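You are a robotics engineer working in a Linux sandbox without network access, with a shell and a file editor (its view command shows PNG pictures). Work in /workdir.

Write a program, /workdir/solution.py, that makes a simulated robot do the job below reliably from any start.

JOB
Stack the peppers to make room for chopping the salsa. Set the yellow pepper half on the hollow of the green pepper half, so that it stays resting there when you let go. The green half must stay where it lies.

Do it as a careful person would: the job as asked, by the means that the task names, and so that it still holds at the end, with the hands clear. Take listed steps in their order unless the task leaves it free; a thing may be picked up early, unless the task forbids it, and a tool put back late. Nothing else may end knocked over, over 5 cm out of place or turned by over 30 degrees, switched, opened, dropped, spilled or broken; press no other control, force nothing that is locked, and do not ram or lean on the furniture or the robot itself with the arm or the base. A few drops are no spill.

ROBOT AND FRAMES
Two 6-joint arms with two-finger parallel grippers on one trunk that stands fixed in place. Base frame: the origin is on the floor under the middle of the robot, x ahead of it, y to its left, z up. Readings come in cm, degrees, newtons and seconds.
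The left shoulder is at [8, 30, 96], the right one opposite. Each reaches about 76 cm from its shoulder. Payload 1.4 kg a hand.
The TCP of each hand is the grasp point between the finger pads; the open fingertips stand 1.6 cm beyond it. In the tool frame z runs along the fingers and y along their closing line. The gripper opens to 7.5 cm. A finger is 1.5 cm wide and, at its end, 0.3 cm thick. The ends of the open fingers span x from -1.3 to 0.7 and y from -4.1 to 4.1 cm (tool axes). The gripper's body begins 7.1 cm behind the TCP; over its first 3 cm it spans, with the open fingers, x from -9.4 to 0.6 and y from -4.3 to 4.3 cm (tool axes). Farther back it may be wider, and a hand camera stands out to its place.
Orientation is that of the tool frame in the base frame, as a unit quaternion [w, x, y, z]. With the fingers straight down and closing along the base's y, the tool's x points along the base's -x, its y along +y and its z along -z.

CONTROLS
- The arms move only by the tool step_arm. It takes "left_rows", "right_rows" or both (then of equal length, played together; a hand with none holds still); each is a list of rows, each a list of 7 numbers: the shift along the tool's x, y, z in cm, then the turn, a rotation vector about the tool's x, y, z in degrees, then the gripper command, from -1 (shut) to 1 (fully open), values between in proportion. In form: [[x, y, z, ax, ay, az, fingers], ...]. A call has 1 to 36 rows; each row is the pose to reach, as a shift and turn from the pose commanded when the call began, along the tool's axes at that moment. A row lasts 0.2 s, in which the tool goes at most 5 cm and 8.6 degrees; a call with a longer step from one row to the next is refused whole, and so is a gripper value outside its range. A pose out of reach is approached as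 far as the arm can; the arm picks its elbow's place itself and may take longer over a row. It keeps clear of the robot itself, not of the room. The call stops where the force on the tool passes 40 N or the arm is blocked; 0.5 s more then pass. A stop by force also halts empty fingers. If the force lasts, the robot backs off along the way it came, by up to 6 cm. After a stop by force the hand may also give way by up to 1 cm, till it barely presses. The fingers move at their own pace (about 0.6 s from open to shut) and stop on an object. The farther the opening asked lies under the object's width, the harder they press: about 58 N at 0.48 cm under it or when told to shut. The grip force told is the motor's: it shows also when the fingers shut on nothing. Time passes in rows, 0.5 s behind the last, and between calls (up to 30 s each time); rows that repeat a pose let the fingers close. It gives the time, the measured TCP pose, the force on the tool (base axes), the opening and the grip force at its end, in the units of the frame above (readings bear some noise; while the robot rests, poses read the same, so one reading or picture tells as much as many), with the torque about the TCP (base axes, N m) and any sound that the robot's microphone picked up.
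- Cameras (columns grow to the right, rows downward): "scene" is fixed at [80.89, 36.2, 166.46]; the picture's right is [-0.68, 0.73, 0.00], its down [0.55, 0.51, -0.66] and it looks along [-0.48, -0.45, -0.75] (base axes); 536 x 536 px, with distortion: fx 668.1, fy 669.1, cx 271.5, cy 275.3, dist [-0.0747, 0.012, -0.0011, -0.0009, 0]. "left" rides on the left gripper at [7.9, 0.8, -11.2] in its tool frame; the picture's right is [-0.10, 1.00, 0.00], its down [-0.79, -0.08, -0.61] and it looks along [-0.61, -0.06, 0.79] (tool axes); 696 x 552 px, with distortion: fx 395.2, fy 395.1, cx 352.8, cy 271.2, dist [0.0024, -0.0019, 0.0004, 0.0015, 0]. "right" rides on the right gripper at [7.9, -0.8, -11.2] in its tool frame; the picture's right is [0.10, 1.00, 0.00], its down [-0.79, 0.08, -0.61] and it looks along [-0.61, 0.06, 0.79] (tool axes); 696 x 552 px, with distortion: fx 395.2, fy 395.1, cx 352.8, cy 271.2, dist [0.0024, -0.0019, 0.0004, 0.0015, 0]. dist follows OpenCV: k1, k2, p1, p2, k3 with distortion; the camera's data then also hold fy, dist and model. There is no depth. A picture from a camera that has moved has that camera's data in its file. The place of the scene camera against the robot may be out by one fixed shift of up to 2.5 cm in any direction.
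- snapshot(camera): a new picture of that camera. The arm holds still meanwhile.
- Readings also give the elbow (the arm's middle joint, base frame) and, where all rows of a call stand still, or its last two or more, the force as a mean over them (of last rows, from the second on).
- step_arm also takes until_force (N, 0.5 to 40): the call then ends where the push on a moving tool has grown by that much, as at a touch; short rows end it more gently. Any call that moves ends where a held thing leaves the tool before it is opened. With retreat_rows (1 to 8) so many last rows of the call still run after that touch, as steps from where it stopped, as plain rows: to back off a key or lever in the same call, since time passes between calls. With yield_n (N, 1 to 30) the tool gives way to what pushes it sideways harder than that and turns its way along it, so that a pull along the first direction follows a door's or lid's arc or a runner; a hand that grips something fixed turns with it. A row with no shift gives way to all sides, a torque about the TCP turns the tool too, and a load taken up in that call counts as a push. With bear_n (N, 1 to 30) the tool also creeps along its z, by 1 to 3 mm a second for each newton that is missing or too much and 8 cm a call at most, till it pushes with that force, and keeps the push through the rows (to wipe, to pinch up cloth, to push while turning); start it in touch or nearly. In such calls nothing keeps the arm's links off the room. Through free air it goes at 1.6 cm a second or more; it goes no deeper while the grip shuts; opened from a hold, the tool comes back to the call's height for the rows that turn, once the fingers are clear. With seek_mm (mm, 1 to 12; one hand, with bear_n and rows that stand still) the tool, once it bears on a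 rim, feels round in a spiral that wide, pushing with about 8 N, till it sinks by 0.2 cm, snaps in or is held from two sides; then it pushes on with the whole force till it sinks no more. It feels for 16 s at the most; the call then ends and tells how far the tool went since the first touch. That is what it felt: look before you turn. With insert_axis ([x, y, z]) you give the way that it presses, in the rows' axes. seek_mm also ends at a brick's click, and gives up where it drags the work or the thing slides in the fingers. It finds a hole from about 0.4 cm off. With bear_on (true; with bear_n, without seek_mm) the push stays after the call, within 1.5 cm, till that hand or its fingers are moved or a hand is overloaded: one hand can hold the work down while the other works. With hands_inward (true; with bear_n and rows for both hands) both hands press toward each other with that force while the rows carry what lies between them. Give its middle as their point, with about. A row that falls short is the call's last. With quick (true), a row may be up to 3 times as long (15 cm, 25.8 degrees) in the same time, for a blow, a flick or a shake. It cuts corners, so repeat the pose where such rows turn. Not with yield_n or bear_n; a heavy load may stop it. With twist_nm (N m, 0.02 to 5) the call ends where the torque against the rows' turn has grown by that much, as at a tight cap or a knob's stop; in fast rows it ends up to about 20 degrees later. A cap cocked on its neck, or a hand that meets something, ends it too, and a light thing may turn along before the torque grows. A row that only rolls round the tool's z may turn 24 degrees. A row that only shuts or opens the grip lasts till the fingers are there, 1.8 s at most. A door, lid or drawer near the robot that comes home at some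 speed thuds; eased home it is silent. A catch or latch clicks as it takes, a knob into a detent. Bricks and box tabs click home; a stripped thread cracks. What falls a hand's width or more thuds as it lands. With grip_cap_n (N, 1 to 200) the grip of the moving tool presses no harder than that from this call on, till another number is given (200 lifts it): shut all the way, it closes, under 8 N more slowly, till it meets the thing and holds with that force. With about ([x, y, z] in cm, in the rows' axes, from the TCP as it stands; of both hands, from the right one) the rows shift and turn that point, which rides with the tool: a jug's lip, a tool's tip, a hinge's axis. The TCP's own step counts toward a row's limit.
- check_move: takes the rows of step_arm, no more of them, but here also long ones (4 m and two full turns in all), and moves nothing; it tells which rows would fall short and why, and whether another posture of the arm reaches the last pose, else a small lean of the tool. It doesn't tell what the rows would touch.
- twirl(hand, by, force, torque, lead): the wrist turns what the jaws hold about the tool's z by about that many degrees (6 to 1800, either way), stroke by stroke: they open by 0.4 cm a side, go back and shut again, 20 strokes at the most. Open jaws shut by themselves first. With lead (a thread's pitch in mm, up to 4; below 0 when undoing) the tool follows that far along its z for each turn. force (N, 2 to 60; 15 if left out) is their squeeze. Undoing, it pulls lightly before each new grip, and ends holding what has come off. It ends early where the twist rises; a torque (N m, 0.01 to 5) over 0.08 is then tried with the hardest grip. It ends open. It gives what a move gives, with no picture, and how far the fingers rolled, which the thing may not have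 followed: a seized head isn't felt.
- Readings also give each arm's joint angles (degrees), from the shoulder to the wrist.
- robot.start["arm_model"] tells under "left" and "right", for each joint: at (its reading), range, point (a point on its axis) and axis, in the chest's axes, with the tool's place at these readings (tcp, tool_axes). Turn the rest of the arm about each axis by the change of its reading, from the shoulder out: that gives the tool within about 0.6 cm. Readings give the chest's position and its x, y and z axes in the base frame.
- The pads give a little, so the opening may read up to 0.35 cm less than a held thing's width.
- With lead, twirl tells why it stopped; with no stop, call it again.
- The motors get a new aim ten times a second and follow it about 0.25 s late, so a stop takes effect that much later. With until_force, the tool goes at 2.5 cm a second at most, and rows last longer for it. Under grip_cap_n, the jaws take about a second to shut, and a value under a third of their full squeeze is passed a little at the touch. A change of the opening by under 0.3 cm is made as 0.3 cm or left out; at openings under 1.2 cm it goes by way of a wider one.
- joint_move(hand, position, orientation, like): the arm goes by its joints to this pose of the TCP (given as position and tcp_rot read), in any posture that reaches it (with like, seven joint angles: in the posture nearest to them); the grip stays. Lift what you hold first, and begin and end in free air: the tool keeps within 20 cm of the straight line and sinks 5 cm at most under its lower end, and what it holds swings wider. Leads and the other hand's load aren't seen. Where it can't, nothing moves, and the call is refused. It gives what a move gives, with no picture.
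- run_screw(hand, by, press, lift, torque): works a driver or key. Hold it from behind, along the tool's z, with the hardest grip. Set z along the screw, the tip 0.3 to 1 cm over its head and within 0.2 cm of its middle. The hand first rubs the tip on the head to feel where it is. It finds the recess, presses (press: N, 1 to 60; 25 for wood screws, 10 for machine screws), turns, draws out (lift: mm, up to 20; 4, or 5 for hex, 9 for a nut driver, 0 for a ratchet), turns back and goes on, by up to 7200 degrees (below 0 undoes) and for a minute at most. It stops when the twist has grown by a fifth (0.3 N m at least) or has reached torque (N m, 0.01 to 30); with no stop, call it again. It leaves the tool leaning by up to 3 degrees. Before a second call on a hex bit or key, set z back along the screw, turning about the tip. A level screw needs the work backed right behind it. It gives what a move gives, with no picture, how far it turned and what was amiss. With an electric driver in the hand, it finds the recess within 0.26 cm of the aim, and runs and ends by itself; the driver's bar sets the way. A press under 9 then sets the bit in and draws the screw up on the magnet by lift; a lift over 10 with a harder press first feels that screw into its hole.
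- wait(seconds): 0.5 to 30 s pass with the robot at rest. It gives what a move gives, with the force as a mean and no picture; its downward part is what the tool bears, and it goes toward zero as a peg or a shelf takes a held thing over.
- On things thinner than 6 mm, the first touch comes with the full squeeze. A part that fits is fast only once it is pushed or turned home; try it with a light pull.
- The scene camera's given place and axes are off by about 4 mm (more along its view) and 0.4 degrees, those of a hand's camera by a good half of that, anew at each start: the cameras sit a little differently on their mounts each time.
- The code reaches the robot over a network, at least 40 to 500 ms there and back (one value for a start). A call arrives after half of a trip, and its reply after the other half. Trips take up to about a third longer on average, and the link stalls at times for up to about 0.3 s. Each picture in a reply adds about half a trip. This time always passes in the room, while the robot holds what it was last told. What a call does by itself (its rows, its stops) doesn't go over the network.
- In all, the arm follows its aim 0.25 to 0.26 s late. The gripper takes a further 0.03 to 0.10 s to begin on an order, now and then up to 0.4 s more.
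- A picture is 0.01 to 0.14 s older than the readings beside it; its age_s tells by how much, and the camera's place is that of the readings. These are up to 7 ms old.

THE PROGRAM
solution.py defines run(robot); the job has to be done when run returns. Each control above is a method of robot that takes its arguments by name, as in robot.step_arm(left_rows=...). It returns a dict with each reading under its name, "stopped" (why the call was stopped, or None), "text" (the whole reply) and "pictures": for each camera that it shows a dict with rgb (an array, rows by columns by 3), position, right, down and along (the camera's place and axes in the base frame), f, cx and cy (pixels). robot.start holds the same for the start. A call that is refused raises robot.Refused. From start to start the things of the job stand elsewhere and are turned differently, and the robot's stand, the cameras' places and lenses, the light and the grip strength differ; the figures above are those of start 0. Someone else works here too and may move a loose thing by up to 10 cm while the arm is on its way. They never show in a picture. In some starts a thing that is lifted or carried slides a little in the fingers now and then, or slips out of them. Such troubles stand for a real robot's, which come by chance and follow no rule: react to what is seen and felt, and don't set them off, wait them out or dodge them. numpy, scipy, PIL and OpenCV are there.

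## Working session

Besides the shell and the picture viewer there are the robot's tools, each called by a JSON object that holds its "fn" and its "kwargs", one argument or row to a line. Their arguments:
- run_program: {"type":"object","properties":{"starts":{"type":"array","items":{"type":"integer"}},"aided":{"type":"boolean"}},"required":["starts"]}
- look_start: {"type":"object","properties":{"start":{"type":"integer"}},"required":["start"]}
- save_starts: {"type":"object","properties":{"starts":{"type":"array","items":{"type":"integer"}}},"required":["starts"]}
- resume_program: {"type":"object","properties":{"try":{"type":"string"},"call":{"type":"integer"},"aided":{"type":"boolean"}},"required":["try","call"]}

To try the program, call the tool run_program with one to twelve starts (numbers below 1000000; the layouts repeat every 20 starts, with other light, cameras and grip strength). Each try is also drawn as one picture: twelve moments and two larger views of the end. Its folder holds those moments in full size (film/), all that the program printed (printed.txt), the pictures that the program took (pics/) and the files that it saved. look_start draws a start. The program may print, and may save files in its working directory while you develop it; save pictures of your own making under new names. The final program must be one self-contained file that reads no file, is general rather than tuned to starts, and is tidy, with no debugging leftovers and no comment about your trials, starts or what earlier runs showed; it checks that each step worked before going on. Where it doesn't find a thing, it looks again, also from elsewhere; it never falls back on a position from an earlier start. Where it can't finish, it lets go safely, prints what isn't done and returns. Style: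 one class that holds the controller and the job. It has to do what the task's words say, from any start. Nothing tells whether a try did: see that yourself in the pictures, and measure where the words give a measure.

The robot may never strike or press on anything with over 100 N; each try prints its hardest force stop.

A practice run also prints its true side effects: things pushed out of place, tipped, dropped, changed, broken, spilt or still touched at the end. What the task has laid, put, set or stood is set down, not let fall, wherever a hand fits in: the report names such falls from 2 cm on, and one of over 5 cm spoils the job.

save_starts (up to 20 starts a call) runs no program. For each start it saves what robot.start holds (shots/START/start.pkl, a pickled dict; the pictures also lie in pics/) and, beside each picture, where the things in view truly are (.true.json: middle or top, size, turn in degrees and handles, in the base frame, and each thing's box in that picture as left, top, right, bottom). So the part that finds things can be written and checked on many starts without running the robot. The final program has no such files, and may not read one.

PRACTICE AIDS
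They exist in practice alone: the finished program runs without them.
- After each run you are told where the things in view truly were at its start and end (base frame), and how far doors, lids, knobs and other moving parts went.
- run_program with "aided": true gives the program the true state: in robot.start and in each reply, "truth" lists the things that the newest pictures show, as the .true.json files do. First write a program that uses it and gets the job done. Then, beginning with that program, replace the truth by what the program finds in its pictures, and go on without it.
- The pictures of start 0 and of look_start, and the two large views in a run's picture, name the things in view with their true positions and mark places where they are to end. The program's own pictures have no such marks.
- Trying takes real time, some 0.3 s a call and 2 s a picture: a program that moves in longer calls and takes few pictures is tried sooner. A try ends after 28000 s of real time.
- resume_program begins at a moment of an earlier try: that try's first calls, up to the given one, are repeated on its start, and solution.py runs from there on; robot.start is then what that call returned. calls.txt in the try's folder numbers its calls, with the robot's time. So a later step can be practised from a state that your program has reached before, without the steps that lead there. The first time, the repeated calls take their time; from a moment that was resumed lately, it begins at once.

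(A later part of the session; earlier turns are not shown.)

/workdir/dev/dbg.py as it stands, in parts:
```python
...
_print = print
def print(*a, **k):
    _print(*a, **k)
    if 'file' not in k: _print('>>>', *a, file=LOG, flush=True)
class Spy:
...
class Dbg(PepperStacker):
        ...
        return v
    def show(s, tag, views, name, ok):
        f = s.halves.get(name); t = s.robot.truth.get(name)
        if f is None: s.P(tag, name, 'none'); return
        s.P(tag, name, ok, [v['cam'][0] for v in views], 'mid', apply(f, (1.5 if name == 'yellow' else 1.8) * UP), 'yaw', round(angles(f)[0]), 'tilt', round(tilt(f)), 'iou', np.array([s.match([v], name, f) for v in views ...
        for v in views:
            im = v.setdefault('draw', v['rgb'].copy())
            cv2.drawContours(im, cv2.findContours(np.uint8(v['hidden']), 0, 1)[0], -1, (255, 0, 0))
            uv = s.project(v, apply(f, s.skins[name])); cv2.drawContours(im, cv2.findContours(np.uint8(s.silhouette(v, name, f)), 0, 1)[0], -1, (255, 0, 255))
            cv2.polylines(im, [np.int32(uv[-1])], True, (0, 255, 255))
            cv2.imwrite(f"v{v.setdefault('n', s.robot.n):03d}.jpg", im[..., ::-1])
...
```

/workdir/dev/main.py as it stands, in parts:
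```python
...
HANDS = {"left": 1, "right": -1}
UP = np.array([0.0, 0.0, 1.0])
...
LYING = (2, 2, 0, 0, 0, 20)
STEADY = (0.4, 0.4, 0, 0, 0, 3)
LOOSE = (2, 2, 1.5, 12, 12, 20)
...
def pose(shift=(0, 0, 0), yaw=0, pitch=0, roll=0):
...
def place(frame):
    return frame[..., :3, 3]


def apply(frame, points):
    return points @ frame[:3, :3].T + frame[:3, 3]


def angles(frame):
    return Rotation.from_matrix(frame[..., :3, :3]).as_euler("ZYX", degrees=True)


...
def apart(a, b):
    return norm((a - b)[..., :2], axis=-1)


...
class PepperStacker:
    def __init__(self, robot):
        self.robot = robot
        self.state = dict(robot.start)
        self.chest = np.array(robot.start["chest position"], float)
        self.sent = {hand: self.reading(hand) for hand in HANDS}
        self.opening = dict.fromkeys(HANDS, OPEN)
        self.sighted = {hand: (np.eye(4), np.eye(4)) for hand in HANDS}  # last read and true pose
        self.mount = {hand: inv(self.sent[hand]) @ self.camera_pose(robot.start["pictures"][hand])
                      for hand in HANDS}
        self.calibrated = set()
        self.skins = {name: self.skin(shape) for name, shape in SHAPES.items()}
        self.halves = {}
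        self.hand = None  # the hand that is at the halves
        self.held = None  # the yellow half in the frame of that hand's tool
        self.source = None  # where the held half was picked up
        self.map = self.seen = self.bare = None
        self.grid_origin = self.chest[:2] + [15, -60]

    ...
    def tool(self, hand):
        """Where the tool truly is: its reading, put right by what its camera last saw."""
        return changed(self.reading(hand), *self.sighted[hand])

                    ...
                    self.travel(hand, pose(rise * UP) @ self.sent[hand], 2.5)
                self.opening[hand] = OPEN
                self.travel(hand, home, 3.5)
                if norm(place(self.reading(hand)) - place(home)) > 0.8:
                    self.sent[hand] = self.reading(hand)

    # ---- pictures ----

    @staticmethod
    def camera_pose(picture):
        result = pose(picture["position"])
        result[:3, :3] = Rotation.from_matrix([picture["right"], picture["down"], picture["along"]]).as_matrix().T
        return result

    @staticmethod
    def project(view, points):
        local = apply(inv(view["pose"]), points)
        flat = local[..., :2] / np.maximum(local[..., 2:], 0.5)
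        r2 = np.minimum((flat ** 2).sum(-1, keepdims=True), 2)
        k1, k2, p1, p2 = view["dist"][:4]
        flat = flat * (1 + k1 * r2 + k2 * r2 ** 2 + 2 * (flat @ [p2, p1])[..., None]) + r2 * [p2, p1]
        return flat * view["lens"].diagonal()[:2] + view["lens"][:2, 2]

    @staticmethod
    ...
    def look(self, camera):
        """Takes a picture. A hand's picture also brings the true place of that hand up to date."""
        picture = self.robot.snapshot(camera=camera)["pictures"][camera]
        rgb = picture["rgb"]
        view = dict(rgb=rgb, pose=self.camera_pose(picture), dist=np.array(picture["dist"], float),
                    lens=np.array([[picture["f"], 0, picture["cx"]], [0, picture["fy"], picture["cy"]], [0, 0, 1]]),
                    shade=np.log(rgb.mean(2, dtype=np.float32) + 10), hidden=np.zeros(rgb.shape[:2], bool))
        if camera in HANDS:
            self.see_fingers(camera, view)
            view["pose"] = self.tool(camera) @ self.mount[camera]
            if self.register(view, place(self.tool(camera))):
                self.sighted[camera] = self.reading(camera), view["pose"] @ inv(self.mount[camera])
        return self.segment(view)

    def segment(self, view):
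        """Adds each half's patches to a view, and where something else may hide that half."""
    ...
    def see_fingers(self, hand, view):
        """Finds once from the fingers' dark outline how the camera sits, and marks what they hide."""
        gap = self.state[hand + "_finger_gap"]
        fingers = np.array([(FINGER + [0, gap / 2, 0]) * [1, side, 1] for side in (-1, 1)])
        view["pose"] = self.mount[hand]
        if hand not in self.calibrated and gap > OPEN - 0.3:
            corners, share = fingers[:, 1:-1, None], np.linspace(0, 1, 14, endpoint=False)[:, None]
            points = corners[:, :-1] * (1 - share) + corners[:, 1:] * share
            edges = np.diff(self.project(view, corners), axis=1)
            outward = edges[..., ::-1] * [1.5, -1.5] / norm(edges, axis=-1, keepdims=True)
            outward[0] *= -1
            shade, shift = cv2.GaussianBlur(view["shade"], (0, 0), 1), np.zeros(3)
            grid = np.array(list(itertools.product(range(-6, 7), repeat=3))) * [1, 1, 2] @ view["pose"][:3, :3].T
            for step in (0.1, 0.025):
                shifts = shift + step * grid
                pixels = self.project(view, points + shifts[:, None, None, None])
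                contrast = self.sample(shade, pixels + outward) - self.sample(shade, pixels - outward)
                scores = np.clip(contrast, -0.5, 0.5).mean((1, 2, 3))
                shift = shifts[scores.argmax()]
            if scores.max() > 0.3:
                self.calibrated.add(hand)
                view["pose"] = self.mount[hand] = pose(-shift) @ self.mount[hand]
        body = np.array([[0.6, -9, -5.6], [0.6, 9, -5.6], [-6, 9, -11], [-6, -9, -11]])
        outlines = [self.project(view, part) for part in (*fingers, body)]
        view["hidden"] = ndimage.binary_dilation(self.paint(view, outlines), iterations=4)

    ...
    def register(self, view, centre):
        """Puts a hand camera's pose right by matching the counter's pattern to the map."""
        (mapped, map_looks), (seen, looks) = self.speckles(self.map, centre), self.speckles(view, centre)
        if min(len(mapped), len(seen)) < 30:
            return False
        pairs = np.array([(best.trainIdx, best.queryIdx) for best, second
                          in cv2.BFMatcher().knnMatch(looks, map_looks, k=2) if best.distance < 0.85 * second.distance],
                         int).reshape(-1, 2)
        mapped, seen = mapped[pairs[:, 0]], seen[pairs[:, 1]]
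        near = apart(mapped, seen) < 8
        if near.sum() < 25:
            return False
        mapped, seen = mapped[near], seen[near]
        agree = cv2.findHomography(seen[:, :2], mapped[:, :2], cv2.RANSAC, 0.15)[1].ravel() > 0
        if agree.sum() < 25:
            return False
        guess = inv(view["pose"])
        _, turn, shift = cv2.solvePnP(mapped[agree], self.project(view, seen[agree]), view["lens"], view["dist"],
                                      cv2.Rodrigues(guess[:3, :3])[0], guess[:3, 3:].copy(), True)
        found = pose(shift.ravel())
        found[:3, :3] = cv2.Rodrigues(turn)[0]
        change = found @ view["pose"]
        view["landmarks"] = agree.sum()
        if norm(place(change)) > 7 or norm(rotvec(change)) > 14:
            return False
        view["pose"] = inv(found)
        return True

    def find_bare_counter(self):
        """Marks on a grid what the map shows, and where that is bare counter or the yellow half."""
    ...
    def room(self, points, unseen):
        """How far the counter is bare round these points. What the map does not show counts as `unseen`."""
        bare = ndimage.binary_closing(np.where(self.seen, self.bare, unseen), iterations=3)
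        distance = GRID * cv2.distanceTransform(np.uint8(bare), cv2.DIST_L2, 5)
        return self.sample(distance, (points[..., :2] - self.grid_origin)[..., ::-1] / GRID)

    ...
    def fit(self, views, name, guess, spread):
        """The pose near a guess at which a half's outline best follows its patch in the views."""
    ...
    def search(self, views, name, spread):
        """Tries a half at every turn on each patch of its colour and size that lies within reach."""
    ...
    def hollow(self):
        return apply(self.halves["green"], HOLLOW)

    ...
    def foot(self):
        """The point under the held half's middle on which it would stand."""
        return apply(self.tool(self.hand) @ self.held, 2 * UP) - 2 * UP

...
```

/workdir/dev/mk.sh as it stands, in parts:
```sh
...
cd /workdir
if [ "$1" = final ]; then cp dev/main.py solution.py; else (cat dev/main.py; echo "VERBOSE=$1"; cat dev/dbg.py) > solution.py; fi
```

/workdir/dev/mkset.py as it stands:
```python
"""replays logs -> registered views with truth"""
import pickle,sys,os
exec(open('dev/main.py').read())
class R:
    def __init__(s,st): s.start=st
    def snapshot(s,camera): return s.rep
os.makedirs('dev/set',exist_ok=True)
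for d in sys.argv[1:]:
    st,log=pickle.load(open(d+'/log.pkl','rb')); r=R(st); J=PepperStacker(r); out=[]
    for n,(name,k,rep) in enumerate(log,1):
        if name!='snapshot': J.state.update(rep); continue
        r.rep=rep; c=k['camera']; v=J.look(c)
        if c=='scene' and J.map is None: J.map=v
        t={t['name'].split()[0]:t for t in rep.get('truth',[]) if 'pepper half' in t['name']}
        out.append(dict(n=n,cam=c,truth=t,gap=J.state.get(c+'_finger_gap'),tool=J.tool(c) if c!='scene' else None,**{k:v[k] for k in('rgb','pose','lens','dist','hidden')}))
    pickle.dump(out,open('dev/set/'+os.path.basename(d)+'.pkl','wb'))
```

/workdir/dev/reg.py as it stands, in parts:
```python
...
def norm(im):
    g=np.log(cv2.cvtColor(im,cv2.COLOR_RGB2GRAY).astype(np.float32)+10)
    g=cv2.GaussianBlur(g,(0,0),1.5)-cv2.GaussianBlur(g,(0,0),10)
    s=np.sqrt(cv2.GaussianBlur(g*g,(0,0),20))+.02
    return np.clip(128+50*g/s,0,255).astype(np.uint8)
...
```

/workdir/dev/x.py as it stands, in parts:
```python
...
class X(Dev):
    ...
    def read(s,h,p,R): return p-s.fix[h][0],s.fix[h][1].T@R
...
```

```bash
cd /workdir; python3 dev/mkset.py runs/021_start* ; cat > dev/t_joint.py <<'E'
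import pickle,sys,glob
from multiprocessing import Pool
exec(open('dev/main.py').read()); cv2.setNumThreads(1)
np.set_printoptions(precision=2,suppress=True)
class R: start=pickle.load(open('shots/0/start.pkl','rb'))
def one(f):
    J=PepperStacker(R()); res=[]; prev=[]
    for v in pickle.load(open(f,'rb')):
        t=v['truth'].get('yellow'); v['shade']=np.log(v['rgb'].mean(2,dtype=np.float32)+10)
        if not t or t['centre'][2]>91.7 or (v['gap'] and 5<v['gap']<7.2): continue
        J.segment(v)
        if v['cam']=='scene':
            S,ts=v,t; J.search([v],'yellow',LYING); continue
        if norm(place(v['tool'])-t['centre'])>16 or ts['centre']!=t['centre'] or 'yellow' not in J.halves: continue
        g=pose(place(J.halves['yellow']),t['yaw']); e=lambda F:(angles(F)[0]-t['yaw']+180)%360-180
        a=J.fit([v],'yellow',g,LYING); b=J.fit([v,S],'yellow',g,LYING); s=J.fit([S],'yellow',g,LYING)
        d=place(v['pose'])-place(a)-2*UP
        res.append((f[8:-4],v['n'],np.degrees(np.arcsin(d[2]/norm(d))),norm(d),e(a),e(b),e(s),apart(place(a),place(b))))
    return res
with Pool(2) as p: res=sum(p.map(one,sorted(glob.glob('dev/set/*.pkl'))),[])
A=np.array([r[2:] for r in res]); pickle.dump(res,open('/tmp/j.pkl','wb'))
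for lo,hi in ((-10,15),(15,25),(25,35),(35,50),(50,90)):
    m=(A[:,0]>=lo)&(A[:,0]<hi)
    if m.any(): print(lo,hi,m.sum(),'mean',A[m,2:5].mean(0),'rms',np.sqrt((A[m,2:5]**2).mean(0)),'max',abs(A[m,2:5]).max(0),'shift',A[m,5].mean().round(2),A[m,5].max().round(2))
E
time python3 dev/t_joint.py
```

```text
-10 15 12 mean [-1.28  0.22 -0.2 ] rms [3.5  2.91 3.63] max [9.5  5.93 7.17] shift 0.12 0.26
15 25 26 mean [0.41 0.96 0.85] rms [2.66 2.75 3.57] max [7.54 6.93 9.92] shift 0.07 0.36
25 35 56 mean [0.36 0.85 1.13] rms [1.41 1.67 2.93] max [4.08 4.66 9.92] shift 0.05 0.13
35 50 74 mean [0.16 0.79 1.47] rms [1.44 1.6  3.06] max [5.52 5.41 9.92] shift 0.05 0.15
50 90 2 mean [0.28 0.19 2.54] rms [0.74 0.72 2.54] max [0.97 0.88 2.57] shift 0.04 0.06
real	0m33.190s
user	0m58.607s
sys	0m1.291s
```

```bash
cd /workdir; cat > dev/t_cal.py <<'E'
import pickle,sys,glob
src=open('dev/main.py').read()
src=src.replace("            if scores.max() > 0.3:\n","            self.cal=(scores.max(),shift)\n            if 0:\n")
exec(src); np.set_printoptions(precision=2,suppress=True)
class R:
    def __init__(s,st): s.start=st
for d in sys.argv[1:]:
    st,log=pickle.load(open(d+'/log.pkl','rb')); J=PepperStacker(R(st)); out={}
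    def one(c,p,n):
        rgb=p['rgb']
        v=dict(rgb=rgb,dist=np.array(p['dist'],float),lens=np.array([[p["f"],0,p["cx"]],[0,p["fy"],p["cy"]],[0,0,1]]),shade=np.log(rgb.mean(2,dtype=np.float32)+10))
        J.see_fingers(c,v); out.setdefault(c,[]).append(f"{n}:{J.cal[0]:.2f}{J.cal[1]}")
    for c in HANDS: one(c,st['pictures'][c],0)
    for n,(name,k,rep) in enumerate(log,1):
        if name!='snapshot': J.state.update(rep); continue
        c=k['camera']
        if c!='scene' and J.state[c+'_finger_gap']>7.2 and len(out[c])<4: one(c,rep['pictures'][c],n)
    for c in out:
        if len(out[c])>1: print(d[5:],c[0],*out[c])
E
python3 dev/t_cal.py runs/022_*
```

```text
022_start112 l 0:0.47[-0.36 -0.36  0.14] 8:0.44[-0.36 -0.36  0.14] 25:0.39[-0.31 -0.38  0.04] 28:0.45[-0.33 -0.38  0.1 ]
022_start113 l 0:0.44[ 0.    0.05 -0.5 ] 8:0.40[-0.02  0.05 -0.52] 11:0.39[-0.02  0.05 -0.52] 15:0.39[ 0.    0.05 -0.5 ]
022_start114 l 0:0.50[ 0.04 -0.1  -0.04] 6:0.39[-0.02 -0.1   0.04] 8:0.42[ 0.03 -0.1  -0.11] 11:0.43[-0.05 -0.11  0.08]
022_start114 r 0:0.48[ 0.23 -0.17  0.13] 34:0.47[ 0.2  -0.15  0.17] 37:0.49[ 0.19 -0.17  0.1 ] 39:0.41[ 0.25 -0.18  0.02]
022_start115 l 0:0.50[-0.02 -0.18 -0.03] 6:0.36[-0.02 -0.18 -0.03] 9:0.37[ 0.04 -0.15 -0.11] 11:0.30[ 0.05 -0.15 -0.16]
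022_start116 l 0:0.50[ 0.26  0.   -0.05] 7:0.43[ 0.28 -0.02 -0.04] 9:0.45[ 0.27 -0.02  0.02] 11:0.43[ 0.3   0.   -0.02]
022_start116 r 0:0.49[ 0.09 -0.31  0.09] 29:0.45[ 0.09 -0.31  0.09] 33:0.45[ 0.06 -0.31  0.13] 35:0.43[ 0.07 -0.31  0.08]
022_start117 l 0:0.48[-0.12  0.11  0.1 ] 7:0.37[-0.04  0.05 -0.03] 9:0.30[-0.04  0.07 -0.09] 12:0.40[-0.06  0.07  0.02]
022_start118 l 0:0.47[-0.16  0.09  0.39] 8:0.29[-0.21  0.03  0.47] 45:0.31[-0.17  0.06  0.38]
022_start118 r 0:0.47[ 0.35 -0.04 -0.17] 65:0.37[ 0.39 -0.06 -0.26] 68:0.45[ 0.37 -0.04 -0.15] 70:0.43[ 0.37 -0.04 -0.15]
022_start119 l 0:0.50[-0.16  0.03  0.  ] 6:0.42[-0.18  0.01  0.11] 8:0.39[-0.18  0.01  0.11] 10:0.37[-0.14  0.04  0.02]
022_start120 l 0:0.50[ 0.2   0.07 -0.22] 6:0.48[ 0.22  0.07 -0.21] 8:0.49[ 0.23  0.05 -0.14] 12:0.38[ 0.3   0.05 -0.27]
022_start120 r 0:0.49[-0.33  0.08  0.31] 31:0.48[-0.33  0.08  0.31] 35:0.49[-0.29  0.08  0.22] 37:0.49[-0.34  0.08  0.36]
022_start121 l 0:0.47[-0.2   0.08  0.04] 6:0.40[-0.26  0.05  0.12] 9:0.32[-0.23  0.05  0.08] 11:0.44[-0.19  0.06 -0.01]
022_start122 l 0:0.45[ 0.14 -0.06 -0.34] 7:0.29[ 0.21 -0.08 -0.54] 9:0.20[ 0.23 -0.08 -0.65] 14:0.31[ 0.2  -0.08 -0.49]
022_start123 l 0:0.48[-0.02  0.12  0.25] 8:0.33[-0.01  0.1   0.25]
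022_start123 r 0:0.48[ 0.02  0.12 -0.25] 26:0.35[ 0.08  0.09 -0.45] 30:0.37[ 0.05  0.15 -0.29] 33:0.36[ 0.02  0.12 -0.25]
```

```bash
cd /workdir; python3 - <<'E'
s=open('dev/main.py').read()
def rep(a,b):
    global s
    assert s.count(a)==1,(s.count(a),a)
    s=s.replace(a,b)
rep("STEADY = (0.4, 0.4, 0, 0, 0, 3)","STEADY = (0.4, 0.4, 0, 0, 0, 1)")
rep('''        self.mount = {hand: inv(self.sent[hand]) @ self.camera_pose(robot.start["pictures"][hand])
                      for hand in HANDS}
        self.calibrated = set()
''','''        self.mount = {}  # each hand's camera in the frame of its tool
        self.calibrated = set()
        for hand in HANDS:
            view = self.view_of(robot.start["pictures"][hand])
            self.mount[hand] = inv(self.sent[hand]) @ view["pose"]
            self.see_fingers(hand, view)
''')
rep('''    @staticmethod
    def camera_pose(picture):
        result = pose(picture["position"])
        result[:3, :3] = Rotation.from_matrix([picture["right"], picture["down"], picture["along"]]).as_matrix().T
        return result
''','''    @staticmethod
    def view_of(picture):
        rgb, eye = picture["rgb"], pose(picture["position"])
        eye[:3, :3] = Rotation.from_matrix([picture["right"], picture["down"], picture["along"]]).as_matrix().T
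        lens = np.array([[picture["f"], 0, picture["cx"]], [0, picture["fy"], picture["cy"]], [0, 0, 1]])
        return dict(rgb=rgb, pose=eye, lens=lens, dist=np.array(picture["dist"], float),
                    shade=np.log(rgb.mean(2, dtype=np.float32) + 10), hidden=np.zeros(rgb.shape[:2], bool))
''')
rep('''        picture = self.robot.snapshot(camera=camera)["pictures"][camera]
        rgb = picture["rgb"]
        view = dict(rgb=rgb, pose=self.camera_pose(picture), dist=np.array(picture["dist"], float),
                    lens=np.array([[picture["f"], 0, picture["cx"]], [0, picture["fy"], picture["cy"]], [0, 0, 1]]),
                    shade=np.log(rgb.mean(2, dtype=np.float32) + 10), hidden=np.zeros(rgb.shape[:2], bool))
''','''        view = self.view_of(self.robot.snapshot(camera=camera)["pictures"][camera])
''')
rep('''        view["landmarks"] = agree.sum()
''','')
open('dev/main.py','w').write(s)
d=open('dev/dbg.py').read()
d=d.replace("    def show(s,","""    def register(s, view, centre):
        ok = super().register(view, centre); view['landmarks'] = 999 * ok; return ok
    def show(s,""")
open('dev/dbg.py','w').write(d)
E
cat > dev/inject.py <<'E'

import zlib
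class Inj(Dbg):
    done = False
    def setup(s):
        s.rng = np.random.default_rng(zlib.crc32(s.robot.start['pictures']['scene']['rgb'].tobytes()))
        s.kind = s.rng.choice(list(KINDS)); _print('INJECT', s.kind)
    def survey(s, views):
        super().survey(views)
        if not s.done and s.kind in 'AB':
            s.done = True; n = 'yellow' if s.kind == 'A' else 'green'; other = 'green' if s.kind == 'A' else 'yellow'
            s.find_bare_counter()
            for _ in range(500):
                d = apply(pose(yaw=s.rng.uniform(0, 360)), np.array([s.rng.uniform(3, 10), 0, 0])); p = place(s.halves[n]) + d
                if apart(p, place(s.halves[other])) > 10 and s.room(p[None], False)[0] > 2 and p[0] < 60: break
            s.halves[n] = pose(p, angles(s.halves[n])[0] + s.rng.uniform(-30, 30)); _print('  belief of', n, 'off by', d)
    def drop(s):
        s.done = True; h = s.hand; _print('  drop at foot', s.foot(), 'hollow', s.hollow())
        s.robot.step_arm(**{h + '_rows': [[0] * 6 + [1]] * 5}); s.state.update(s.robot.step_arm(**{h + '_rows': [[0] * 6 + [-1]] * 6}))
        raise RuntimeError('injected slip')
    def go(s, hand, tool, pace=3.5):
        if not s.done and s.held is not None and (s.kind == 'C' and pace == 1.8 or s.kind == 'D' and pace == 1.5):
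            f = s.rng.uniform(0.1, 0.9); t = s.tool(hand); t[:3, 3] += f * (place(tool) - place(t))
            try: super().go(hand, t, pace)
            except RuntimeError: pass
            s.drop()
        super().go(hand, tool, pace)
def run(robot):
    spy = Spy(robot)
    try: j = Inj(spy); j.setup(); j.run()
    except Exception as e: print('CRASH', repr(e), __import__('traceback').format_exc()[-700:])
    finally: pickle.dump((robot.start, spy.log), open('log.pkl', 'wb'))
E
cat > dev/mki.sh <<'E'
#!/bin/sh
cd /workdir; (cat dev/main.py; echo "VERBOSE=1; KINDS='$1'"; cat dev/dbg.py dev/inject.py) > solution.py
E
chmod +x dev/mki.sh; dev/mki.sh ABBCDD; python3 -c "
import pickle
exec(open('dev/main.py').read())
class R: start=pickle.load(open('shots/0/start.pkl','rb'))
J=PepperStacker(R()); print(J.calibrated, J.mount['left'])"
```

```text
{'right', 'left'} [[-9.79897255e-02 -7.86928090e-01 -6.09214408e-01  7.78971048e+00]
 [ 9.95187268e-01 -7.78296797e-02 -5.95385885e-02  6.89389263e-01]
 [-5.62374480e-04 -6.12116592e-01  7.90767325e-01 -1.08508025e+01]
 [ 0.00000000e+00  0.00000000e+00  0.00000000e+00  1.00000000e+00]]
```

{"fn": "run_program", "kwargs": {
  "starts": [124,125,126,127,128,129,130,131,133,135,137,139],
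  "aided": true
}}

```text
start 124: the program ran to its end; ended at 361 s after 146 calls; force stops 0; side effects: none; picture: runs/024_start124/film.png
truly, at the start (base frame, cm): yellow pepper half middle [53.6, 27.6, 91.5], turned 70.0 degrees; green pepper half middle [51.4, 4.4, 91.8], turned -120.0 degrees; kitchen scale tare button middle [45.8, -73.1, 91.9], slid to -0.0 (shut 0.0, open 0.2); kitchen scale middle [54.0, -67.0, 90.9], turned -86.0 degrees; top pan unit pan drawer middle [54.6, -65.4, 77.0], slid to 0.0 (shut 0.0, open 47.5)
truly, at the end (base frame, cm): yellow pepper half middle [52.4, 15.9, 91.5], turned 70.0 degrees; green pepper half middle [51.4, 4.4, 91.8], turned -120.0 degrees; kitchen scale tare button middle [45.8, -73.1, 91.9], slid to -0.0 (shut 0.0, open 0.2); teaspoon middle [46.0, 75.0, 90.7], turned -82.0 degrees; kitchen scale middle [54.0, -67.0, 90.9], turned -86.0 degrees; pastry brush middle [54.0, 77.0, 90.6], turned -75.0 degrees; top pan unit pan drawer middle [54.6, -65.4, 77.0], slid to 0.0 (shut 0.0, open 47.5)
truly, parts that move: kitchen scale tare button slides from 0 (shut) to 2 (open) mm: -0 at the start, -0 to -0 on the way, -0 at the end; top pan unit pan drawer slides from 0 (shut) to 475 (open) mm: 0 at the start, 0 to 0 on the way, 0 at the end
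INJECT C
  drop at foot [52.42 16.72 94.54] hollow [51.75  5.07 93.1 ]
A step failed: injected slip.
A step failed: the yellow half has moved.
A step failed: the yellow half has moved.
A step failed: the yellow half has moved.
A step failed: the yellow half has moved.
A step failed: the yellow half has moved.
A step failed: the yellow half has moved.
A step failed: the yellow half has moved.
A step failed: the yellow half has moved.
Not done: the yellow half is not seen to rest on the green half.

start 125: the program ran to its end; ended at 66 s after 40 calls; force stops 0; side effects: none; picture: runs/024_start125/film.png
truly, at the start (base frame, cm): yellow pepper half middle [49.9, 24.7, 91.5], turned -53.0 degrees; green pepper half middle [42.4, -13.4, 91.8], turned -24.0 degrees; kitchen scale middle [54.0, -72.0, 90.9], turned -86.0 degrees; teaspoon middle [46.0, 70.0, 90.7], turned -82.0 degrees
truly, at the end (base frame, cm): yellow pepper half middle [42.9, -13.3, 94.7], turned -142.0 degrees; green pepper half middle [42.5, -13.4, 91.8], turned -24.0 degrees; teaspoon middle [46.0, 70.0, 90.7], turned -82.0 degrees; kitchen scale tare button middle [45.8, -78.1, 91.9], slid to -0.0 (shut 0.0, open 0.2); pastry brush middle [54.0, 72.0, 90.6], turned -75.0 degrees; kitchen scale middle [54.0, -72.0, 90.9], turned -86.0 degrees
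truly, parts that move: kitchen scale tare button slides from 0 (shut) to 2 (open) mm: -0 at the start, -0 to -0 on the way, -0 at the end
INJECT B
  belief of green off by [-5.81 -1.25  0.  ]
The yellow half rests on the hollow of the green half.

start 126: the program ran to its end; ended at 129 s after 59 calls; force stops 0; side effects: none; picture: runs/024_start126/film.png
truly, at the start (base frame, cm): yellow pepper half middle [42.1, 14.8, 91.5], turned -91.0 degrees; green pepper half middle [50.8, -10.8, 91.8], turned -83.0 degrees; kitchen scale middle [54.0, -72.0, 90.9], turned -86.0 degrees
truly, at the end (base frame, cm): yellow pepper half middle [51.3, -11.5, 94.6], turned -122.0 degrees; green pepper half middle [51.0, -11.6, 91.8], turned -82.0 degrees; kitchen scale tare button middle [45.8, -78.1, 91.9], slid to -0.0 (shut 0.0, open 0.2); kitchen scale middle [54.0, -72.0, 90.9], turned -86.0 degrees
truly, parts that move: kitchen scale tare button slides from 0 (shut) to 2 (open) mm: -0 at the start, -0 to -0 on the way, -0 at the end
INJECT D
  drop at foot [50.35 -6.89 95.16] hollow [ 52.04 -11.77  93.1 ]
A step failed: injected slip.
The yellow half rests on the hollow of the green half.

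start 127: the program ran to its end; ended at 90 s after 36 calls; force stops 0; side effects: none; picture: runs/024_start127/film.png
truly, at the start (base frame, cm): yellow pepper half middle [50.8, 6.8, 91.5], turned 162.0 degrees; green pepper half middle [48.7, -7.5, 91.8], turned 12.0 degrees; pastry brush middle [54.0, 67.0, 90.6], turned -75.0 degrees; kitchen scale middle [54.0, -77.0, 90.9], turned -86.0 degrees
truly, at the end (base frame, cm): yellow pepper half middle [49.0, -7.7, 94.6], turned -167.0 degrees; green pepper half middle [48.9, -7.8, 91.8], turned 13.0 degrees; kitchen scale tare button middle [45.8, -83.1, 91.9], slid to -0.0 (shut 0.0, open 0.2); kitchen scale middle [54.0, -77.0, 90.9], turned -86.0 degrees
truly, parts that move: kitchen scale tare button slides from 0 (shut) to 2 (open) mm: -0 at the start, -0 to -0 on the way, -0 at the end
INJECT A
  belief of yellow off by [-4.97 -3.81  0.  ]
The yellow half rests on the hollow of the green half.

start 128: the program ran to its end; ended at 65 s after 35 calls; force stops 0; side effects: none; picture: runs/024_start128/film.png
truly, at the start (base frame, cm): yellow pepper half middle [42.6, 5.7, 91.5], turned -174.0 degrees; green pepper half middle [44.0, -7.8, 91.8], turned 171.0 degrees; kitchen scale middle [54.0, -72.0, 90.9], turned -86.0 degrees
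truly, at the end (base frame, cm): yellow pepper half middle [44.0, -8.1, 94.7], turned -143.0 degrees; green pepper half middle [44.0, -7.9, 91.8], turned 171.0 degrees; kitchen scale tare button middle [45.8, -78.1, 91.9], slid to -0.0 (shut 0.0, open 0.2); kitchen scale middle [54.0, -72.0, 90.9], turned -86.0 degrees
truly, parts that move: kitchen scale tare button slides from 0 (shut) to 2 (open) mm: -0 at the start, -0 to -0 on the way, -0 at the end
INJECT B
  belief of green off by [-2.72 -7.6   0.  ]
The yellow half rests on the hollow of the green half.

start 129: the program ran to its end; ended at 60 s after 33 calls; force stops 0; side effects: none; picture: runs/024_start129/film.png
truly, at the start (base frame, cm): yellow pepper half middle [52.5, 27.4, 91.5], turned -78.0 degrees; green pepper half middle [43.8, 1.3, 91.8], turned -97.0 degrees; kitchen scale tare button middle [45.8, -73.1, 91.9], slid to -0.0 (shut 0.0, open 0.2); kitchen scale middle [54.0, -67.0, 90.9], turned -86.0 degrees; top pan unit pan drawer middle [54.6, -65.4, 77.0], slid to 0.0 (shut 0.0, open 47.5)
truly, at the end (base frame, cm): yellow pepper half middle [44.5, 0.7, 94.8], turned -118.0 degrees; green pepper half middle [43.8, 1.3, 91.8], turned -97.0 degrees; kitchen scale tare button middle [45.8, -73.1, 91.9], slid to -0.0 (shut 0.0, open 0.2); kitchen scale middle [54.0, -67.0, 90.9], turned -86.0 degrees; top pan unit pan drawer middle [54.6, -65.4, 77.0], slid to 0.0 (shut 0.0, open 47.5)
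truly, parts that move: kitchen scale tare button slides from 0 (shut) to 2 (open) mm: -0 at the start, -0 to -0 on the way, -0 at the end; top pan unit pan drawer slides from 0 (shut) to 475 (open) mm: 0 at the start, 0 to 0 on the way, 0 at the end
INJECT A
  belief of yellow off by [ 5.31 -4.41  0.  ]
The yellow half rests on the hollow of the green half.

start 130: the program ran to its end; ended at 93 s after 51 calls; force stops 0; side effects: none; picture: runs/024_start130/film.png
truly, at the start (base frame, cm): yellow pepper half middle [49.0, 8.3, 91.5], turned 105.0 degrees; green pepper half middle [47.8, -17.4, 91.8], turned -148.0 degrees; kitchen scale middle [54.0, -72.0, 90.9], turned -86.0 degrees
truly, at the end (base frame, cm): yellow pepper half middle [47.8, -17.4, 94.6], turned 105.0 degrees; green pepper half middle [47.8, -17.5, 91.8], turned -147.0 degrees; kitchen scale tare button middle [45.8, -78.1, 91.9], slid to -0.0 (shut 0.0, open 0.2); pastry brush middle [54.0, 72.0, 90.6], turned -75.0 degrees; kitchen scale middle [54.0, -72.0, 90.9], turned -86.0 degrees
truly, parts that move: kitchen scale tare button slides from 0 (shut) to 2 (open) mm: -0 at the start, -0 to -0 on the way, -0 at the end
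INJECT B
  belief of green off by [4.54 6.41 0.  ]
A step failed: the yellow half has moved.
The yellow half rests on the hollow of the green half.

start 131: the program ran to its end; ended at 98 s after 54 calls; force stops 0; side effects: none; picture: runs/024_start131/film.png
truly, at the start (base frame, cm): yellow pepper half middle [38.6, 9.4, 91.5], turned 156.0 degrees; green pepper half middle [40.7, -2.1, 91.8], turned 58.0 degrees; kitchen scale middle [54.0, -72.0, 90.9], turned -86.0 degrees
truly, at the end (base frame, cm): yellow pepper half middle [40.5, -2.1, 94.6], turned 132.0 degrees; green pepper half middle [40.7, -2.1, 91.8], turned 58.0 degrees; teaspoon middle [46.0, 70.0, 90.7], turned -82.0 degrees; kitchen scale tare button middle [45.8, -78.1, 91.9], slid to -0.0 (shut 0.0, open 0.2); pastry brush middle [54.0, 72.0, 90.6], turned -75.0 degrees; kitchen scale middle [54.0, -72.0, 90.9], turned -86.0 degrees
truly, parts that move: kitchen scale tare button slides from 0 (shut) to 2 (open) mm: -0 at the start, -0 to -0 on the way, -0 at the end
INJECT C
  drop at foot [39.27  7.73 93.61] hollow [41.41 -1.78 93.1 ]
A step failed: injected slip.
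The yellow half rests on the hollow of the green half.

start 133: the program ran to its end; ended at 117 s after 64 calls; force stops 0; side effects: none; picture: runs/024_start133/film.png
truly, at the start (base frame, cm): yellow pepper half middle [52.8, 4.8, 91.5], turned -145.0 degrees; green pepper half middle [47.3, -10.7, 91.8], turned 147.0 degrees; left middle cupboard door middle [39.9, 27.2, 50.5], turned to 0.0 degrees (shut 0.0, open 108.0); right middle cupboard door middle [39.9, -17.6, 50.5], turned to 0.0 degrees (shut 0.0, open 108.0); pepper bowl middle [73.7, -20.8, 93.7], turned -90.0 degrees
truly, at the end (base frame, cm): yellow pepper half middle [46.2, -14.2, 94.6], turned -133.0 degrees; green pepper half middle [46.4, -14.1, 91.8], turned 143.0 degrees; kitchen scale tare button middle [50.8, -83.1, 91.9], slid to -0.0 (shut 0.0, open 0.2)
truly, parts that move: left middle cupboard door turns from 0 (shut) to 108 (open) degrees: 0 at the start, 0 to 0 on the way, 0 at the end; right middle cupboard door turns from 0 (shut) to 108 (open) degrees: 0 at the start, 0 to 0 on the way, 0 at the end; kitchen scale tare button slides from 0 (shut) to 2 (open) mm: -0 at the start, -0 to -0 on the way, -0 at the end
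INJECT D
  drop at foot [48.98 -3.51 95.27] hollow [47.25 -9.12 93.1 ]
A step failed: injected slip.
The yellow half rests on the hollow of the green half.

start 135: the program ran to its end; ended at 95 s after 50 calls; force stops 0; side effects: none; picture: runs/024_start135/film.png
truly, at the start (base frame, cm): yellow pepper half middle [36.3, 13.4, 91.5], turned 177.0 degrees; green pepper half middle [40.2, -8.6, 91.8], turned -73.0 degrees; kitchen scale middle [54.0, -72.0, 90.9], turned -86.0 degrees; teaspoon middle [46.0, 70.0, 90.7], turned -82.0 degrees
truly, at the end (base frame, cm): yellow pepper half middle [40.3, -8.7, 94.6], turned 117.0 degrees; green pepper half middle [40.3, -8.6, 91.8], turned -74.0 degrees; teaspoon middle [46.0, 70.0, 90.7], turned -82.0 degrees; kitchen scale tare button middle [45.8, -78.1, 91.9], slid to -0.0 (shut 0.0, open 0.2); pastry brush middle [54.0, 72.0, 90.6], turned -75.0 degrees; kitchen scale middle [54.0, -72.0, 90.9], turned -86.0 degrees
truly, parts that move: kitchen scale tare button slides from 0 (shut) to 2 (open) mm: -0 at the start, -0 to -0 on the way, -0 at the end
INJECT C
  drop at foot [37.38  8.14 93.82] hollow [40.96 -9.21 93.1 ]
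A step failed: injected slip.
The yellow half rests on the hollow of the green half.

start 137: the program ran to its end; ended at 232 s after 101 calls; force stops 0; side effects: none; picture: runs/024_start137/film.png
truly, at the start (base frame, cm): yellow pepper half middle [57.8, 15.0, 91.5], turned 69.0 degrees; green pepper half middle [49.7, -11.1, 91.8], turned 130.0 degrees; left middle cupboard door middle [44.9, 32.2, 50.5], turned to 0.0 degrees (shut 0.0, open 108.0); right middle cupboard door middle [44.9, -12.6, 50.5], turned to 0.0 degrees (shut 0.0, open 108.0)
truly, at the end (base frame, cm): yellow pepper half middle [53.8, 2.4, 91.5], turned 56.0 degrees; green pepper half middle [49.7, -11.1, 91.8], turned 130.0 degrees; kitchen scale tare button middle [55.8, -78.1, 91.9], slid to -0.0 (shut 0.0, open 0.2)
truly, parts that move: left middle cupboard door turns from 0 (shut) to 108 (open) degrees: 0 at the start, 0 to 0 on the way, 0 at the end; right middle cupboard door turns from 0 (shut) to 108 (open) degrees: 0 at the start, 0 to 0 on the way, 0 at the end; kitchen scale tare button slides from 0 (shut) to 2 (open) mm: -0 at the start, -0 to -0 on the way, -0 at the end
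INJECT C
  drop at foot [52.38  3.03 94.49] hollow [ 48.18 -11.16  93.1 ]
A step failed: injected slip.
A step failed: the yellow half has moved.
A step failed: the yellow half has moved.
A step failed: the yellow half has moved.
A step failed: the yellow half has moved.
A step failed: the yellow half has moved.
A step failed: the yellow half has moved.
A step failed: the yellow half has moved.
A step failed: the yellow half has moved.
Not done: the yellow half is not seen to rest on the green half.

start 139: the program ran to its end; ended at 150 s after 78 calls; force stops 0; side effects: none; picture: runs/024_start139/film.png
truly, at the start (base frame, cm): yellow pepper half middle [48.1, 1.3, 91.5], turned 58.0 degrees; green pepper half middle [43.8, -14.6, 91.8], turned 164.0 degrees; teaspoon middle [46.0, 65.0, 90.7], turned -82.0 degrees; pastry brush middle [54.0, 67.0, 90.6], turned -75.0 degrees; kitchen scale tare button middle [45.8, -83.1, 91.9], slid to -0.0 (shut 0.0, open 0.2)
truly, at the end (base frame, cm): yellow pepper half middle [42.1, -17.9, 94.7], turned 66.0 degrees; green pepper half middle [42.3, -17.6, 91.8], turned 166.0 degrees; teaspoon middle [46.0, 65.0, 90.7], turned -82.0 degrees; pastry brush middle [54.0, 67.0, 90.6], turned -75.0 degrees; kitchen scale tare button middle [45.8, -83.1, 91.9], slid to -0.0 (shut 0.0, open 0.2); kitchen scale middle [54.0, -77.0, 90.9], turned -86.0 degrees
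truly, parts that move: kitchen scale tare button slides from 0 (shut) to 2 (open) mm: -0 at the start, -0 to -0 on the way, -0 at the end
INJECT D
  drop at foot [ 46.38 -10.3   95.17] hollow [ 45.37 -13.97  93.1 ]
A step failed: injected slip.
The yellow half rests on the hollow of the green half.
```

```bash
cd /workdir; for s in 124 137; do grep -A26 'injected slip' runs/024_start$s/log.txt | cut -c1-175; echo; done
```

```text
>>> A step failed: injected slip.
[26|66.7]   mv l 4 tool [52.03 16.97 96.81] lag [-0.32  0.26 -0.02] gap 7.45 0.0 F [-1.3, 1.3, -1.1] 
[27|68.2]   mv l 4 tool [ 52.09  16.88 100.  ] lag [-0.02  0.1   0.23] gap 7.45 0.1 F [-8.9, 3.1, -4.7] 
[28|69.9]   mv l 5 tool [ 50.04  17.54 104.39] lag [ 0.09  0.06 -0.76] gap 7.45 0.1 F [-4.6, 2.1, -6.1] 
[29|69.9]   look left 999 fix [-0.26  1.03 -0.16] [ 0.29 -1.28  0.03] mount [  7.79   0.63 -11.3 ]
[30|75.7]   mv l 22 tool [ 19.68  54.72 101.72] lag [-0.07 -0.31 -0.12] gap 7.45 0.1 F [0.1, -3.4, -2.4] 
[31|75.7] track green False ['s'] mid [51.52  5.37 91.8 ] yaw -119 tilt 0 iou [0.77] | TRUE [51.4, 4.4, 91.8] -120.0 0
[31|75.7] search green False ['s'] mid [51.52  5.37 91.8 ] yaw -119 tilt 0 iou [0.77] | TRUE [51.4, 4.4, 91.8] -120.0 0
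[31|75.7] track yellow True ['s'] mid [49.42 11.28 96.57] yaw 63 tilt 3 iou [0.89] | TRUE [52.4, 15.9, 91.5] 70.0 0
[33|83.0]   mv l 26 tool [ 47.98   7.52 103.18] lag [-0.02  0.25  0.18] gap 7.45 0.0 F [-5.8, 3.9, -3.1] 
[34|83.0]   look left 999 fix [ 0.06  1.22 -0.01] [ 0.72 -0.41 -0.03] mount [  7.79   0.63 -11.3 ]
[36|90.2]   mv l 26 tool [ 20.04  55.06 101.96] lag [-0.03 -0.16 -0.03] gap 7.45 0.1 F [-0.6, -2.0, -1.4] 
[36|90.2] track green False ['l', 's'] mid [51.52  5.37 91.8 ] yaw -119 tilt 0 iou [0.93 0.77] | TRUE [51.4, 4.4, 91.8] -120.0 0
[36|90.2] search green False ['l', 's'] mid [51.52  5.37 91.8 ] yaw -119 tilt 0 iou [0.93 0.77] | TRUE [51.4, 4.4, 91.8] -120.0 0
[36|90.2] track green True ['l'] mid [51.61  5.43 91.8 ] yaw -119 tilt 0 iou [0.94] | TRUE [51.4, 4.4, 91.8] -120.0 0
[36|90.2] PLAN left stack ypr [-26.44 -28.01  -1.79] slack 3.1 
[37|97.8]   mv l 24 tool [ 47.08  12.93 105.22] lag [-0.01  0.29  0.26] gap 7.45 0.1 F [-4.5, 2.5, -2.8] 
[38|97.8]   look left 999 fix [-0.14  1.17 -0.01] [ 0.58 -0.98  0.4 ] mount [  7.79   0.63 -11.3 ]
[38|97.8] track yellow False ['l'] mid [49.42 11.28 96.57] yaw 63 tilt 3 iou [0] | TRUE [52.4, 15.9, 91.5] 70.0 0
>>> A step failed: the yellow half has moved.
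[39|100.1]   mv l 4 tool [ 46.88  12.86 105.23] lag [-0.01  0.27  0.27] gap 7.45 0.0 F [-3.9, 2.3, -3.2] 
[40|101.5]   mv l 4 tool [ 46.67  12.93 108.21] lag [-0.02  0.21  0.31] gap 7.45 0.0 F [-5.3, 3.7, -4.4] 
[41|107.1]   mv l 24 tool [ 19.75  54.8  101.84] lag [-0.12 -0.37 -0.15] gap 7.45 0.1 F [-0.2, -2.7, -2.2] 
[42|107.1] track green False ['s'] mid [51.61  5.43 91.8 ] yaw -119 tilt 0 iou [0.77] | TRUE [51.4, 4.4, 91.8] -120.0 0
[42|107.1] search green False ['s'] mid [51.61  5.43 91.8 ] yaw -119 tilt 0 iou [0.77] | TRUE [51.4, 4.4, 91.8] -120.0 0
[42|107.1] track yellow True ['s'] mid [49.45 11.38 96.57] yaw 55 tilt 3 iou [0.89] | TRUE [52.4, 15.9, 91.5] 70.0 0
[44|114.4]   mv l 26 tool [ 48.07   7.78 103.15] lag [-0.02  0.45  0.15] gap 7.45 0.1 F [-4.7, 3.6, -3.5] 

>>> A step failed: injected slip.
[21|48.4]   mv l 4 tool [52.24  2.95 97.01] lag [-0.07  0.02  0.39] gap 7.46 0.1 F [-3.2, 2.4, -0.7] 
[22|49.9]   mv l 4 tool [51.99  3.15 98.93] lag [-0.01  0.07 -0.56] gap 7.46 0.0 F [-2.4, 1.1, -2.3] 
[23|51.6]   mv l 5 tool [ 49.27   4.31 103.48] lag [ 0.07 -0.05 -0.79] gap 7.46 0.1 F [4.8, -1.9, 0.6] 
[24|51.6]   look left 999 fix [-1.61 -0.19  0.73] [ 0.98 -2.74  1.54] mount [  7.57   0.61 -11.1 ]
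[26|59.1]   mv l 27 tool [ 18.43  53.67 102.66] lag [ 0.04 -0.13 -0.07] gap 7.46 0.1 F [-0.5, -3.1, -2.9] 
[27|59.1] track green True ['s'] mid [ 48.48 -11.02  91.8 ] yaw 134 tilt 0 iou [0.97] | TRUE [49.7, -11.1, 91.8] 130.0 0
[27|59.1] track yellow True ['s'] mid [55.41  6.4  95.87] yaw 14 tilt 1 iou [0.91] | TRUE [53.8, 2.4, 91.5] 56.0 0
[27|59.1] PLAN left stack ypr [-77.39 -43.51  10.31] slack 1.5 
[29|69.0]   mv l 34 tool [ 53.64  10.13 103.85] lag [-0.05  0.27  0.33] gap 7.46 0.2 F [-6.1, 2.1, -3.0] 
[30|69.0]   look left 999 fix [-1.16  0.31  0.45] [ 1.51 -2.38  1.36] mount [  7.57   0.61 -11.1 ]
[30|69.0] track yellow False ['l'] mid [55.41  6.4  95.87] yaw 14 tilt 1 iou [0.21] | TRUE [53.8, 2.4, 91.5] 56.0 0
>>> A step failed: the yellow half has moved.
[31|71.2]   mv l 4 tool [ 54.09  10.62 103.57] lag [-0.05  0.26  0.33] gap 7.46 0.1 F [-5.6, 1.6, -2.5] 
[32|72.7]   mv l 4 tool [ 53.6   10.91 106.48] lag [0.06 0.04 0.38] gap 7.46 0.1 F [-0.4, 0.6, 0.3] 
[34|80.9]   mv l 34 tool [ 18.88  54.27 102.46] lag [ 0.04 -0.03  0.01] gap 7.46 0.2 F [-0.9, -2.2, -2.0] 
[35|80.9] track green True ['s'] mid [ 48.53 -11.05  91.8 ] yaw 132 tilt 0 iou [0.96] | TRUE [49.7, -11.1, 91.8] 130.0 0
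[35|80.9] track yellow True ['s'] mid [55.41  6.41 95.87] yaw 14 tilt 1 iou [0.9] | TRUE [53.8, 2.4, 91.5] 56.0 0
[35|80.9] PLAN left stack ypr [-77.32 -43.51  10.31] slack 1.7 
[37|90.9]   mv l 34 tool [ 53.72  10.15 103.73] lag [0.03 0.27 0.22] gap 7.46 0.1 F [-5.5, 1.9, -2.5] 
[38|90.9]   look left 999 fix [-1.19  0.31  0.48] [ 1.53 -2.46  1.48] mount [  7.57   0.61 -11.1 ]
[38|90.9] track yellow False ['l'] mid [55.41  6.41 95.87] yaw 14 tilt 1 iou [0.21] | TRUE [53.8, 2.4, 91.5] 56.0 0
>>> A step failed: the yellow half has moved.
[39|93.1]   mv l 4 tool [ 53.7   10.13 103.77] lag [0.04 0.25 0.23] gap 7.46 0.0 F [-6.3, 1.9, -3.0] 
[40|94.8]   mv l 4 tool [ 53.56  10.31 106.72] lag [0.04 0.11 0.32] gap 7.46 0.2 F [-10.1, 1.9, -5.3] 
[41|96.8]   mv l 6 tool [ 50.52  13.62 110.5 ] lag [ 0.14 -0.17 -0.59] gap 7.46 0.0 F [-2.0, -0.7, -1.5] 
[42|96.8]   look left 999 fix [-1.38  0.08  0.57] [ 1.79 -2.43  1.16] mount [  7.57   0.61 -11.1 ]
```

```bash
cd /workdir; for s in 133 139; do grep -B3 -A16 'injected slip' runs/024_start$s/log.txt | cut -c1-175; echo; done
```

```text
[21|37.3]   look left 999 fix [ 0.17  2.42 -0.26] [-0.51  1.08 -0.39] mount [  7.98   0.9  -11.31]
[21|37.3] track yellow True ['l'] mid [49.97 -1.28 96.8 ] yaw -137 tilt 1 iou [0.97] | TRUE [49.7, -3.1, 96.8] -136.0 1
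[22|39.1]   mv l 3 tool [48.83 -3.26 97.43] lag [-0.12  0.28 -0.03] gap 6.3 9.8 F [-5.7, 5.4, -3.0] 
>>> A step failed: injected slip.
[25|49.8]   mv l 4 tool [48.86 -3.2  97.44] lag [-0.09  0.34 -0.02] gap 7.5 0.0 F [-0.8, 0.6, 0.0] 
[26|51.2]   mv l 4 tool [ 48.81  -3.2  100.72] lag [0.08 0.12 0.37] gap 7.5 0.1 F [-5.6, 5.4, -3.9] 
[27|52.8]   mv l 5 tool [ 46.77  -1.43 104.41] lag [ 0.04 -0.14 -0.92] gap 7.5 0.0 F [2.6, -1.1, -1.0] 
[28|52.8]   look left 999 fix [ 0.09  2.23 -0.32] [-0.45  1.14 -0.37] mount [  7.98   0.9  -11.31]
[30|60.5]   mv l 30 tool [ 20.02  55.9  101.61] lag [-0.06 -0.32 -0.07] gap 7.5 0.0 F [-0.3, -1.6, -0.6] 
[31|60.5] track green True ['s'] mid [47.32 -9.51 91.8 ] yaw 150 tilt 0 iou [0.98] | TRUE [47.0, -11.4, 91.8] 150.0 0
[31|60.5] track yellow False ['s'] mid [49.97 -1.28 96.8 ] yaw -137 tilt 1 iou [0.2] | TRUE [49.2, -4.6, 91.5] -133.0 0
[31|60.5] search yellow True ['s'] mid [49.47 -2.91 91.5 ] yaw -136 tilt 0 iou [0.95] | TRUE [49.2, -4.6, 91.5] -133.0 0
[32|66.2]   mv r 23 tool [ 43.67 -11.52 103.03] lag [-0.07 -0.23  0.03] gap 7.5 0.1 F [-3.2, -1.9, -2.6] 
[33|66.2]   look right 999 fix [ 0.22  1.21 -0.37] [-2.12  2.09  0.88] mount [  7.99  -0.85 -10.96]
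[34|72.1]   mv r 23 tool [ 20.19 -52.55 101.66] lag [-0.02  0.25  0.03] gap 7.5 0.0 F [0.4, 2.4, -1.6] 
[34|72.1] track yellow True ['r', 's'] mid [49.47 -2.82 91.55] yaw -134 tilt 2 iou [0.94 0.95] | TRUE [49.2, -4.6, 91.5] -133.0 0
[34|72.1] PLAN left stack ypr [-43.75 -40.     0.  ] slack 3.4 
[36|80.3]   mv l 29 tool [46.96  0.03 99.41] lag [0.09 0.36 0.18] gap 7.5 0.0 F [-5.1, 5.1, -3.9] 
[37|80.3]   look left 999 fix [ 0.14  2.39 -0.26] [-0.55  1.06 -0.46] mount [  7.98   0.9  -11.31]
[37|80.3] search yellow True ['l'] mid [49.44 -2.82 91.5 ] yaw -133 tilt 0 iou [0.97] | TRUE [49.2, -4.6, 91.5] -133.0 0

[28|57.0]   look left 999 fix [ 1.92  1.37 -0.32] [ 2.46 -1.03 -2.28] mount [  7.85   0.74 -10.77]
[28|57.0] track yellow True ['l'] mid [47.76 -5.84 96.77] yaw 38 tilt 3 iou [0.98] | TRUE [46.0, -6.8, 96.7] 41.0 2
[29|59.7]   mv l 6 tool [46.25 -9.97 97.43] lag [ 0.03  0.35 -0.11] gap 6.25 8.0 F [-8.3, 10.3, -5.8] 
>>> A step failed: injected slip.
[32|69.9]   mv l 4 tool [ 46.34 -10.16  97.53] lag [ 0.12  0.16 -0.01] gap 7.51 0.2 F [0.1, 0.5, -1.2] 
[33|71.4]   mv l 4 tool [ 46.13  -9.89 100.78] lag [0.13 0.18 0.36] gap 7.51 0.0 F [-8.4, 8.8, -5.3] 
[34|73.2]   mv l 5 tool [ 44.34  -7.85 104.46] lag [ 0.27 -0.01 -0.86] gap 7.51 0.1 F [-4.8, 5.3, -6.1] 
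[35|73.2]   look left 999 fix [ 1.82  1.27 -0.27] [ 2.41 -1.16 -2.62] mount [  7.85   0.74 -10.77]
[37|81.6]   mv l 31 tool [ 21.85  55.06 101.72] lag [ 0.04 -0.2  -0.01] gap 7.51 0.0 F [-0.9, -3.0, -1.7] 
[38|81.6] track green True ['s'] mid [ 45.43 -14.25  91.8 ] yaw 170 tilt 0 iou [0.88] | TRUE [43.4, -15.2, 91.8] 165.0 0
[38|81.6] track yellow False ['s'] mid [47.76 -5.84 96.77] yaw 38 tilt 3 iou [0.08] | TRUE [46.7, -9.0, 91.5] 58.0 0
[38|81.6] search yellow True ['s'] mid [48.69 -7.67 91.5 ] yaw 70 tilt 0 iou [0.85] | TRUE [46.7, -9.0, 91.5] 58.0 0
[39|87.3]   mv r 21 tool [ 41.48 -15.96 102.9 ] lag [-0.24 -0.22 -0.1 ] gap 7.51 0.0 F [-3.7, -2.3, -2.5] 
[40|87.3]   look right 999 fix [ 1.82 -0.05 -0.7 ] [-3.74  3.25  3.18] mount [  7.76  -0.49 -11.19]
[41|93.1]   mv r 21 tool [ 21.74 -54.03 101.2 ] lag [-0.07  0.03 -0.1 ] gap 7.51 0.0 F [-1.3, 4.2, -4.7] 
[41|93.1] track yellow False ['r', 's'] mid [48.69 -7.67 91.5 ] yaw 70 tilt 0 iou [0.84 0.85] | TRUE [46.7, -9.0, 91.5] 58.0 0
[41|93.1] search yellow True ['r', 's'] mid [48.53 -8.06 91.51] yaw 59 tilt 16 iou [0.86 0.92] | TRUE [46.7, -9.0, 91.5] 58.0 0
[41|93.1] PLAN left stack ypr [-18.47 -37.41 -19.64] slack 3.6 
[43|102.5]   mv l 30 tool [46.15 -4.85 99.47] lag [0.   0.31 0.34] gap 7.51 0.1 F [-2.1, 2.2, -0.7] 
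[44|102.5]   look left 999 fix [ 1.81  1.37 -0.36] [ 2.66 -1.03 -2.12] mount [  7.85   0.74 -10.77]
```

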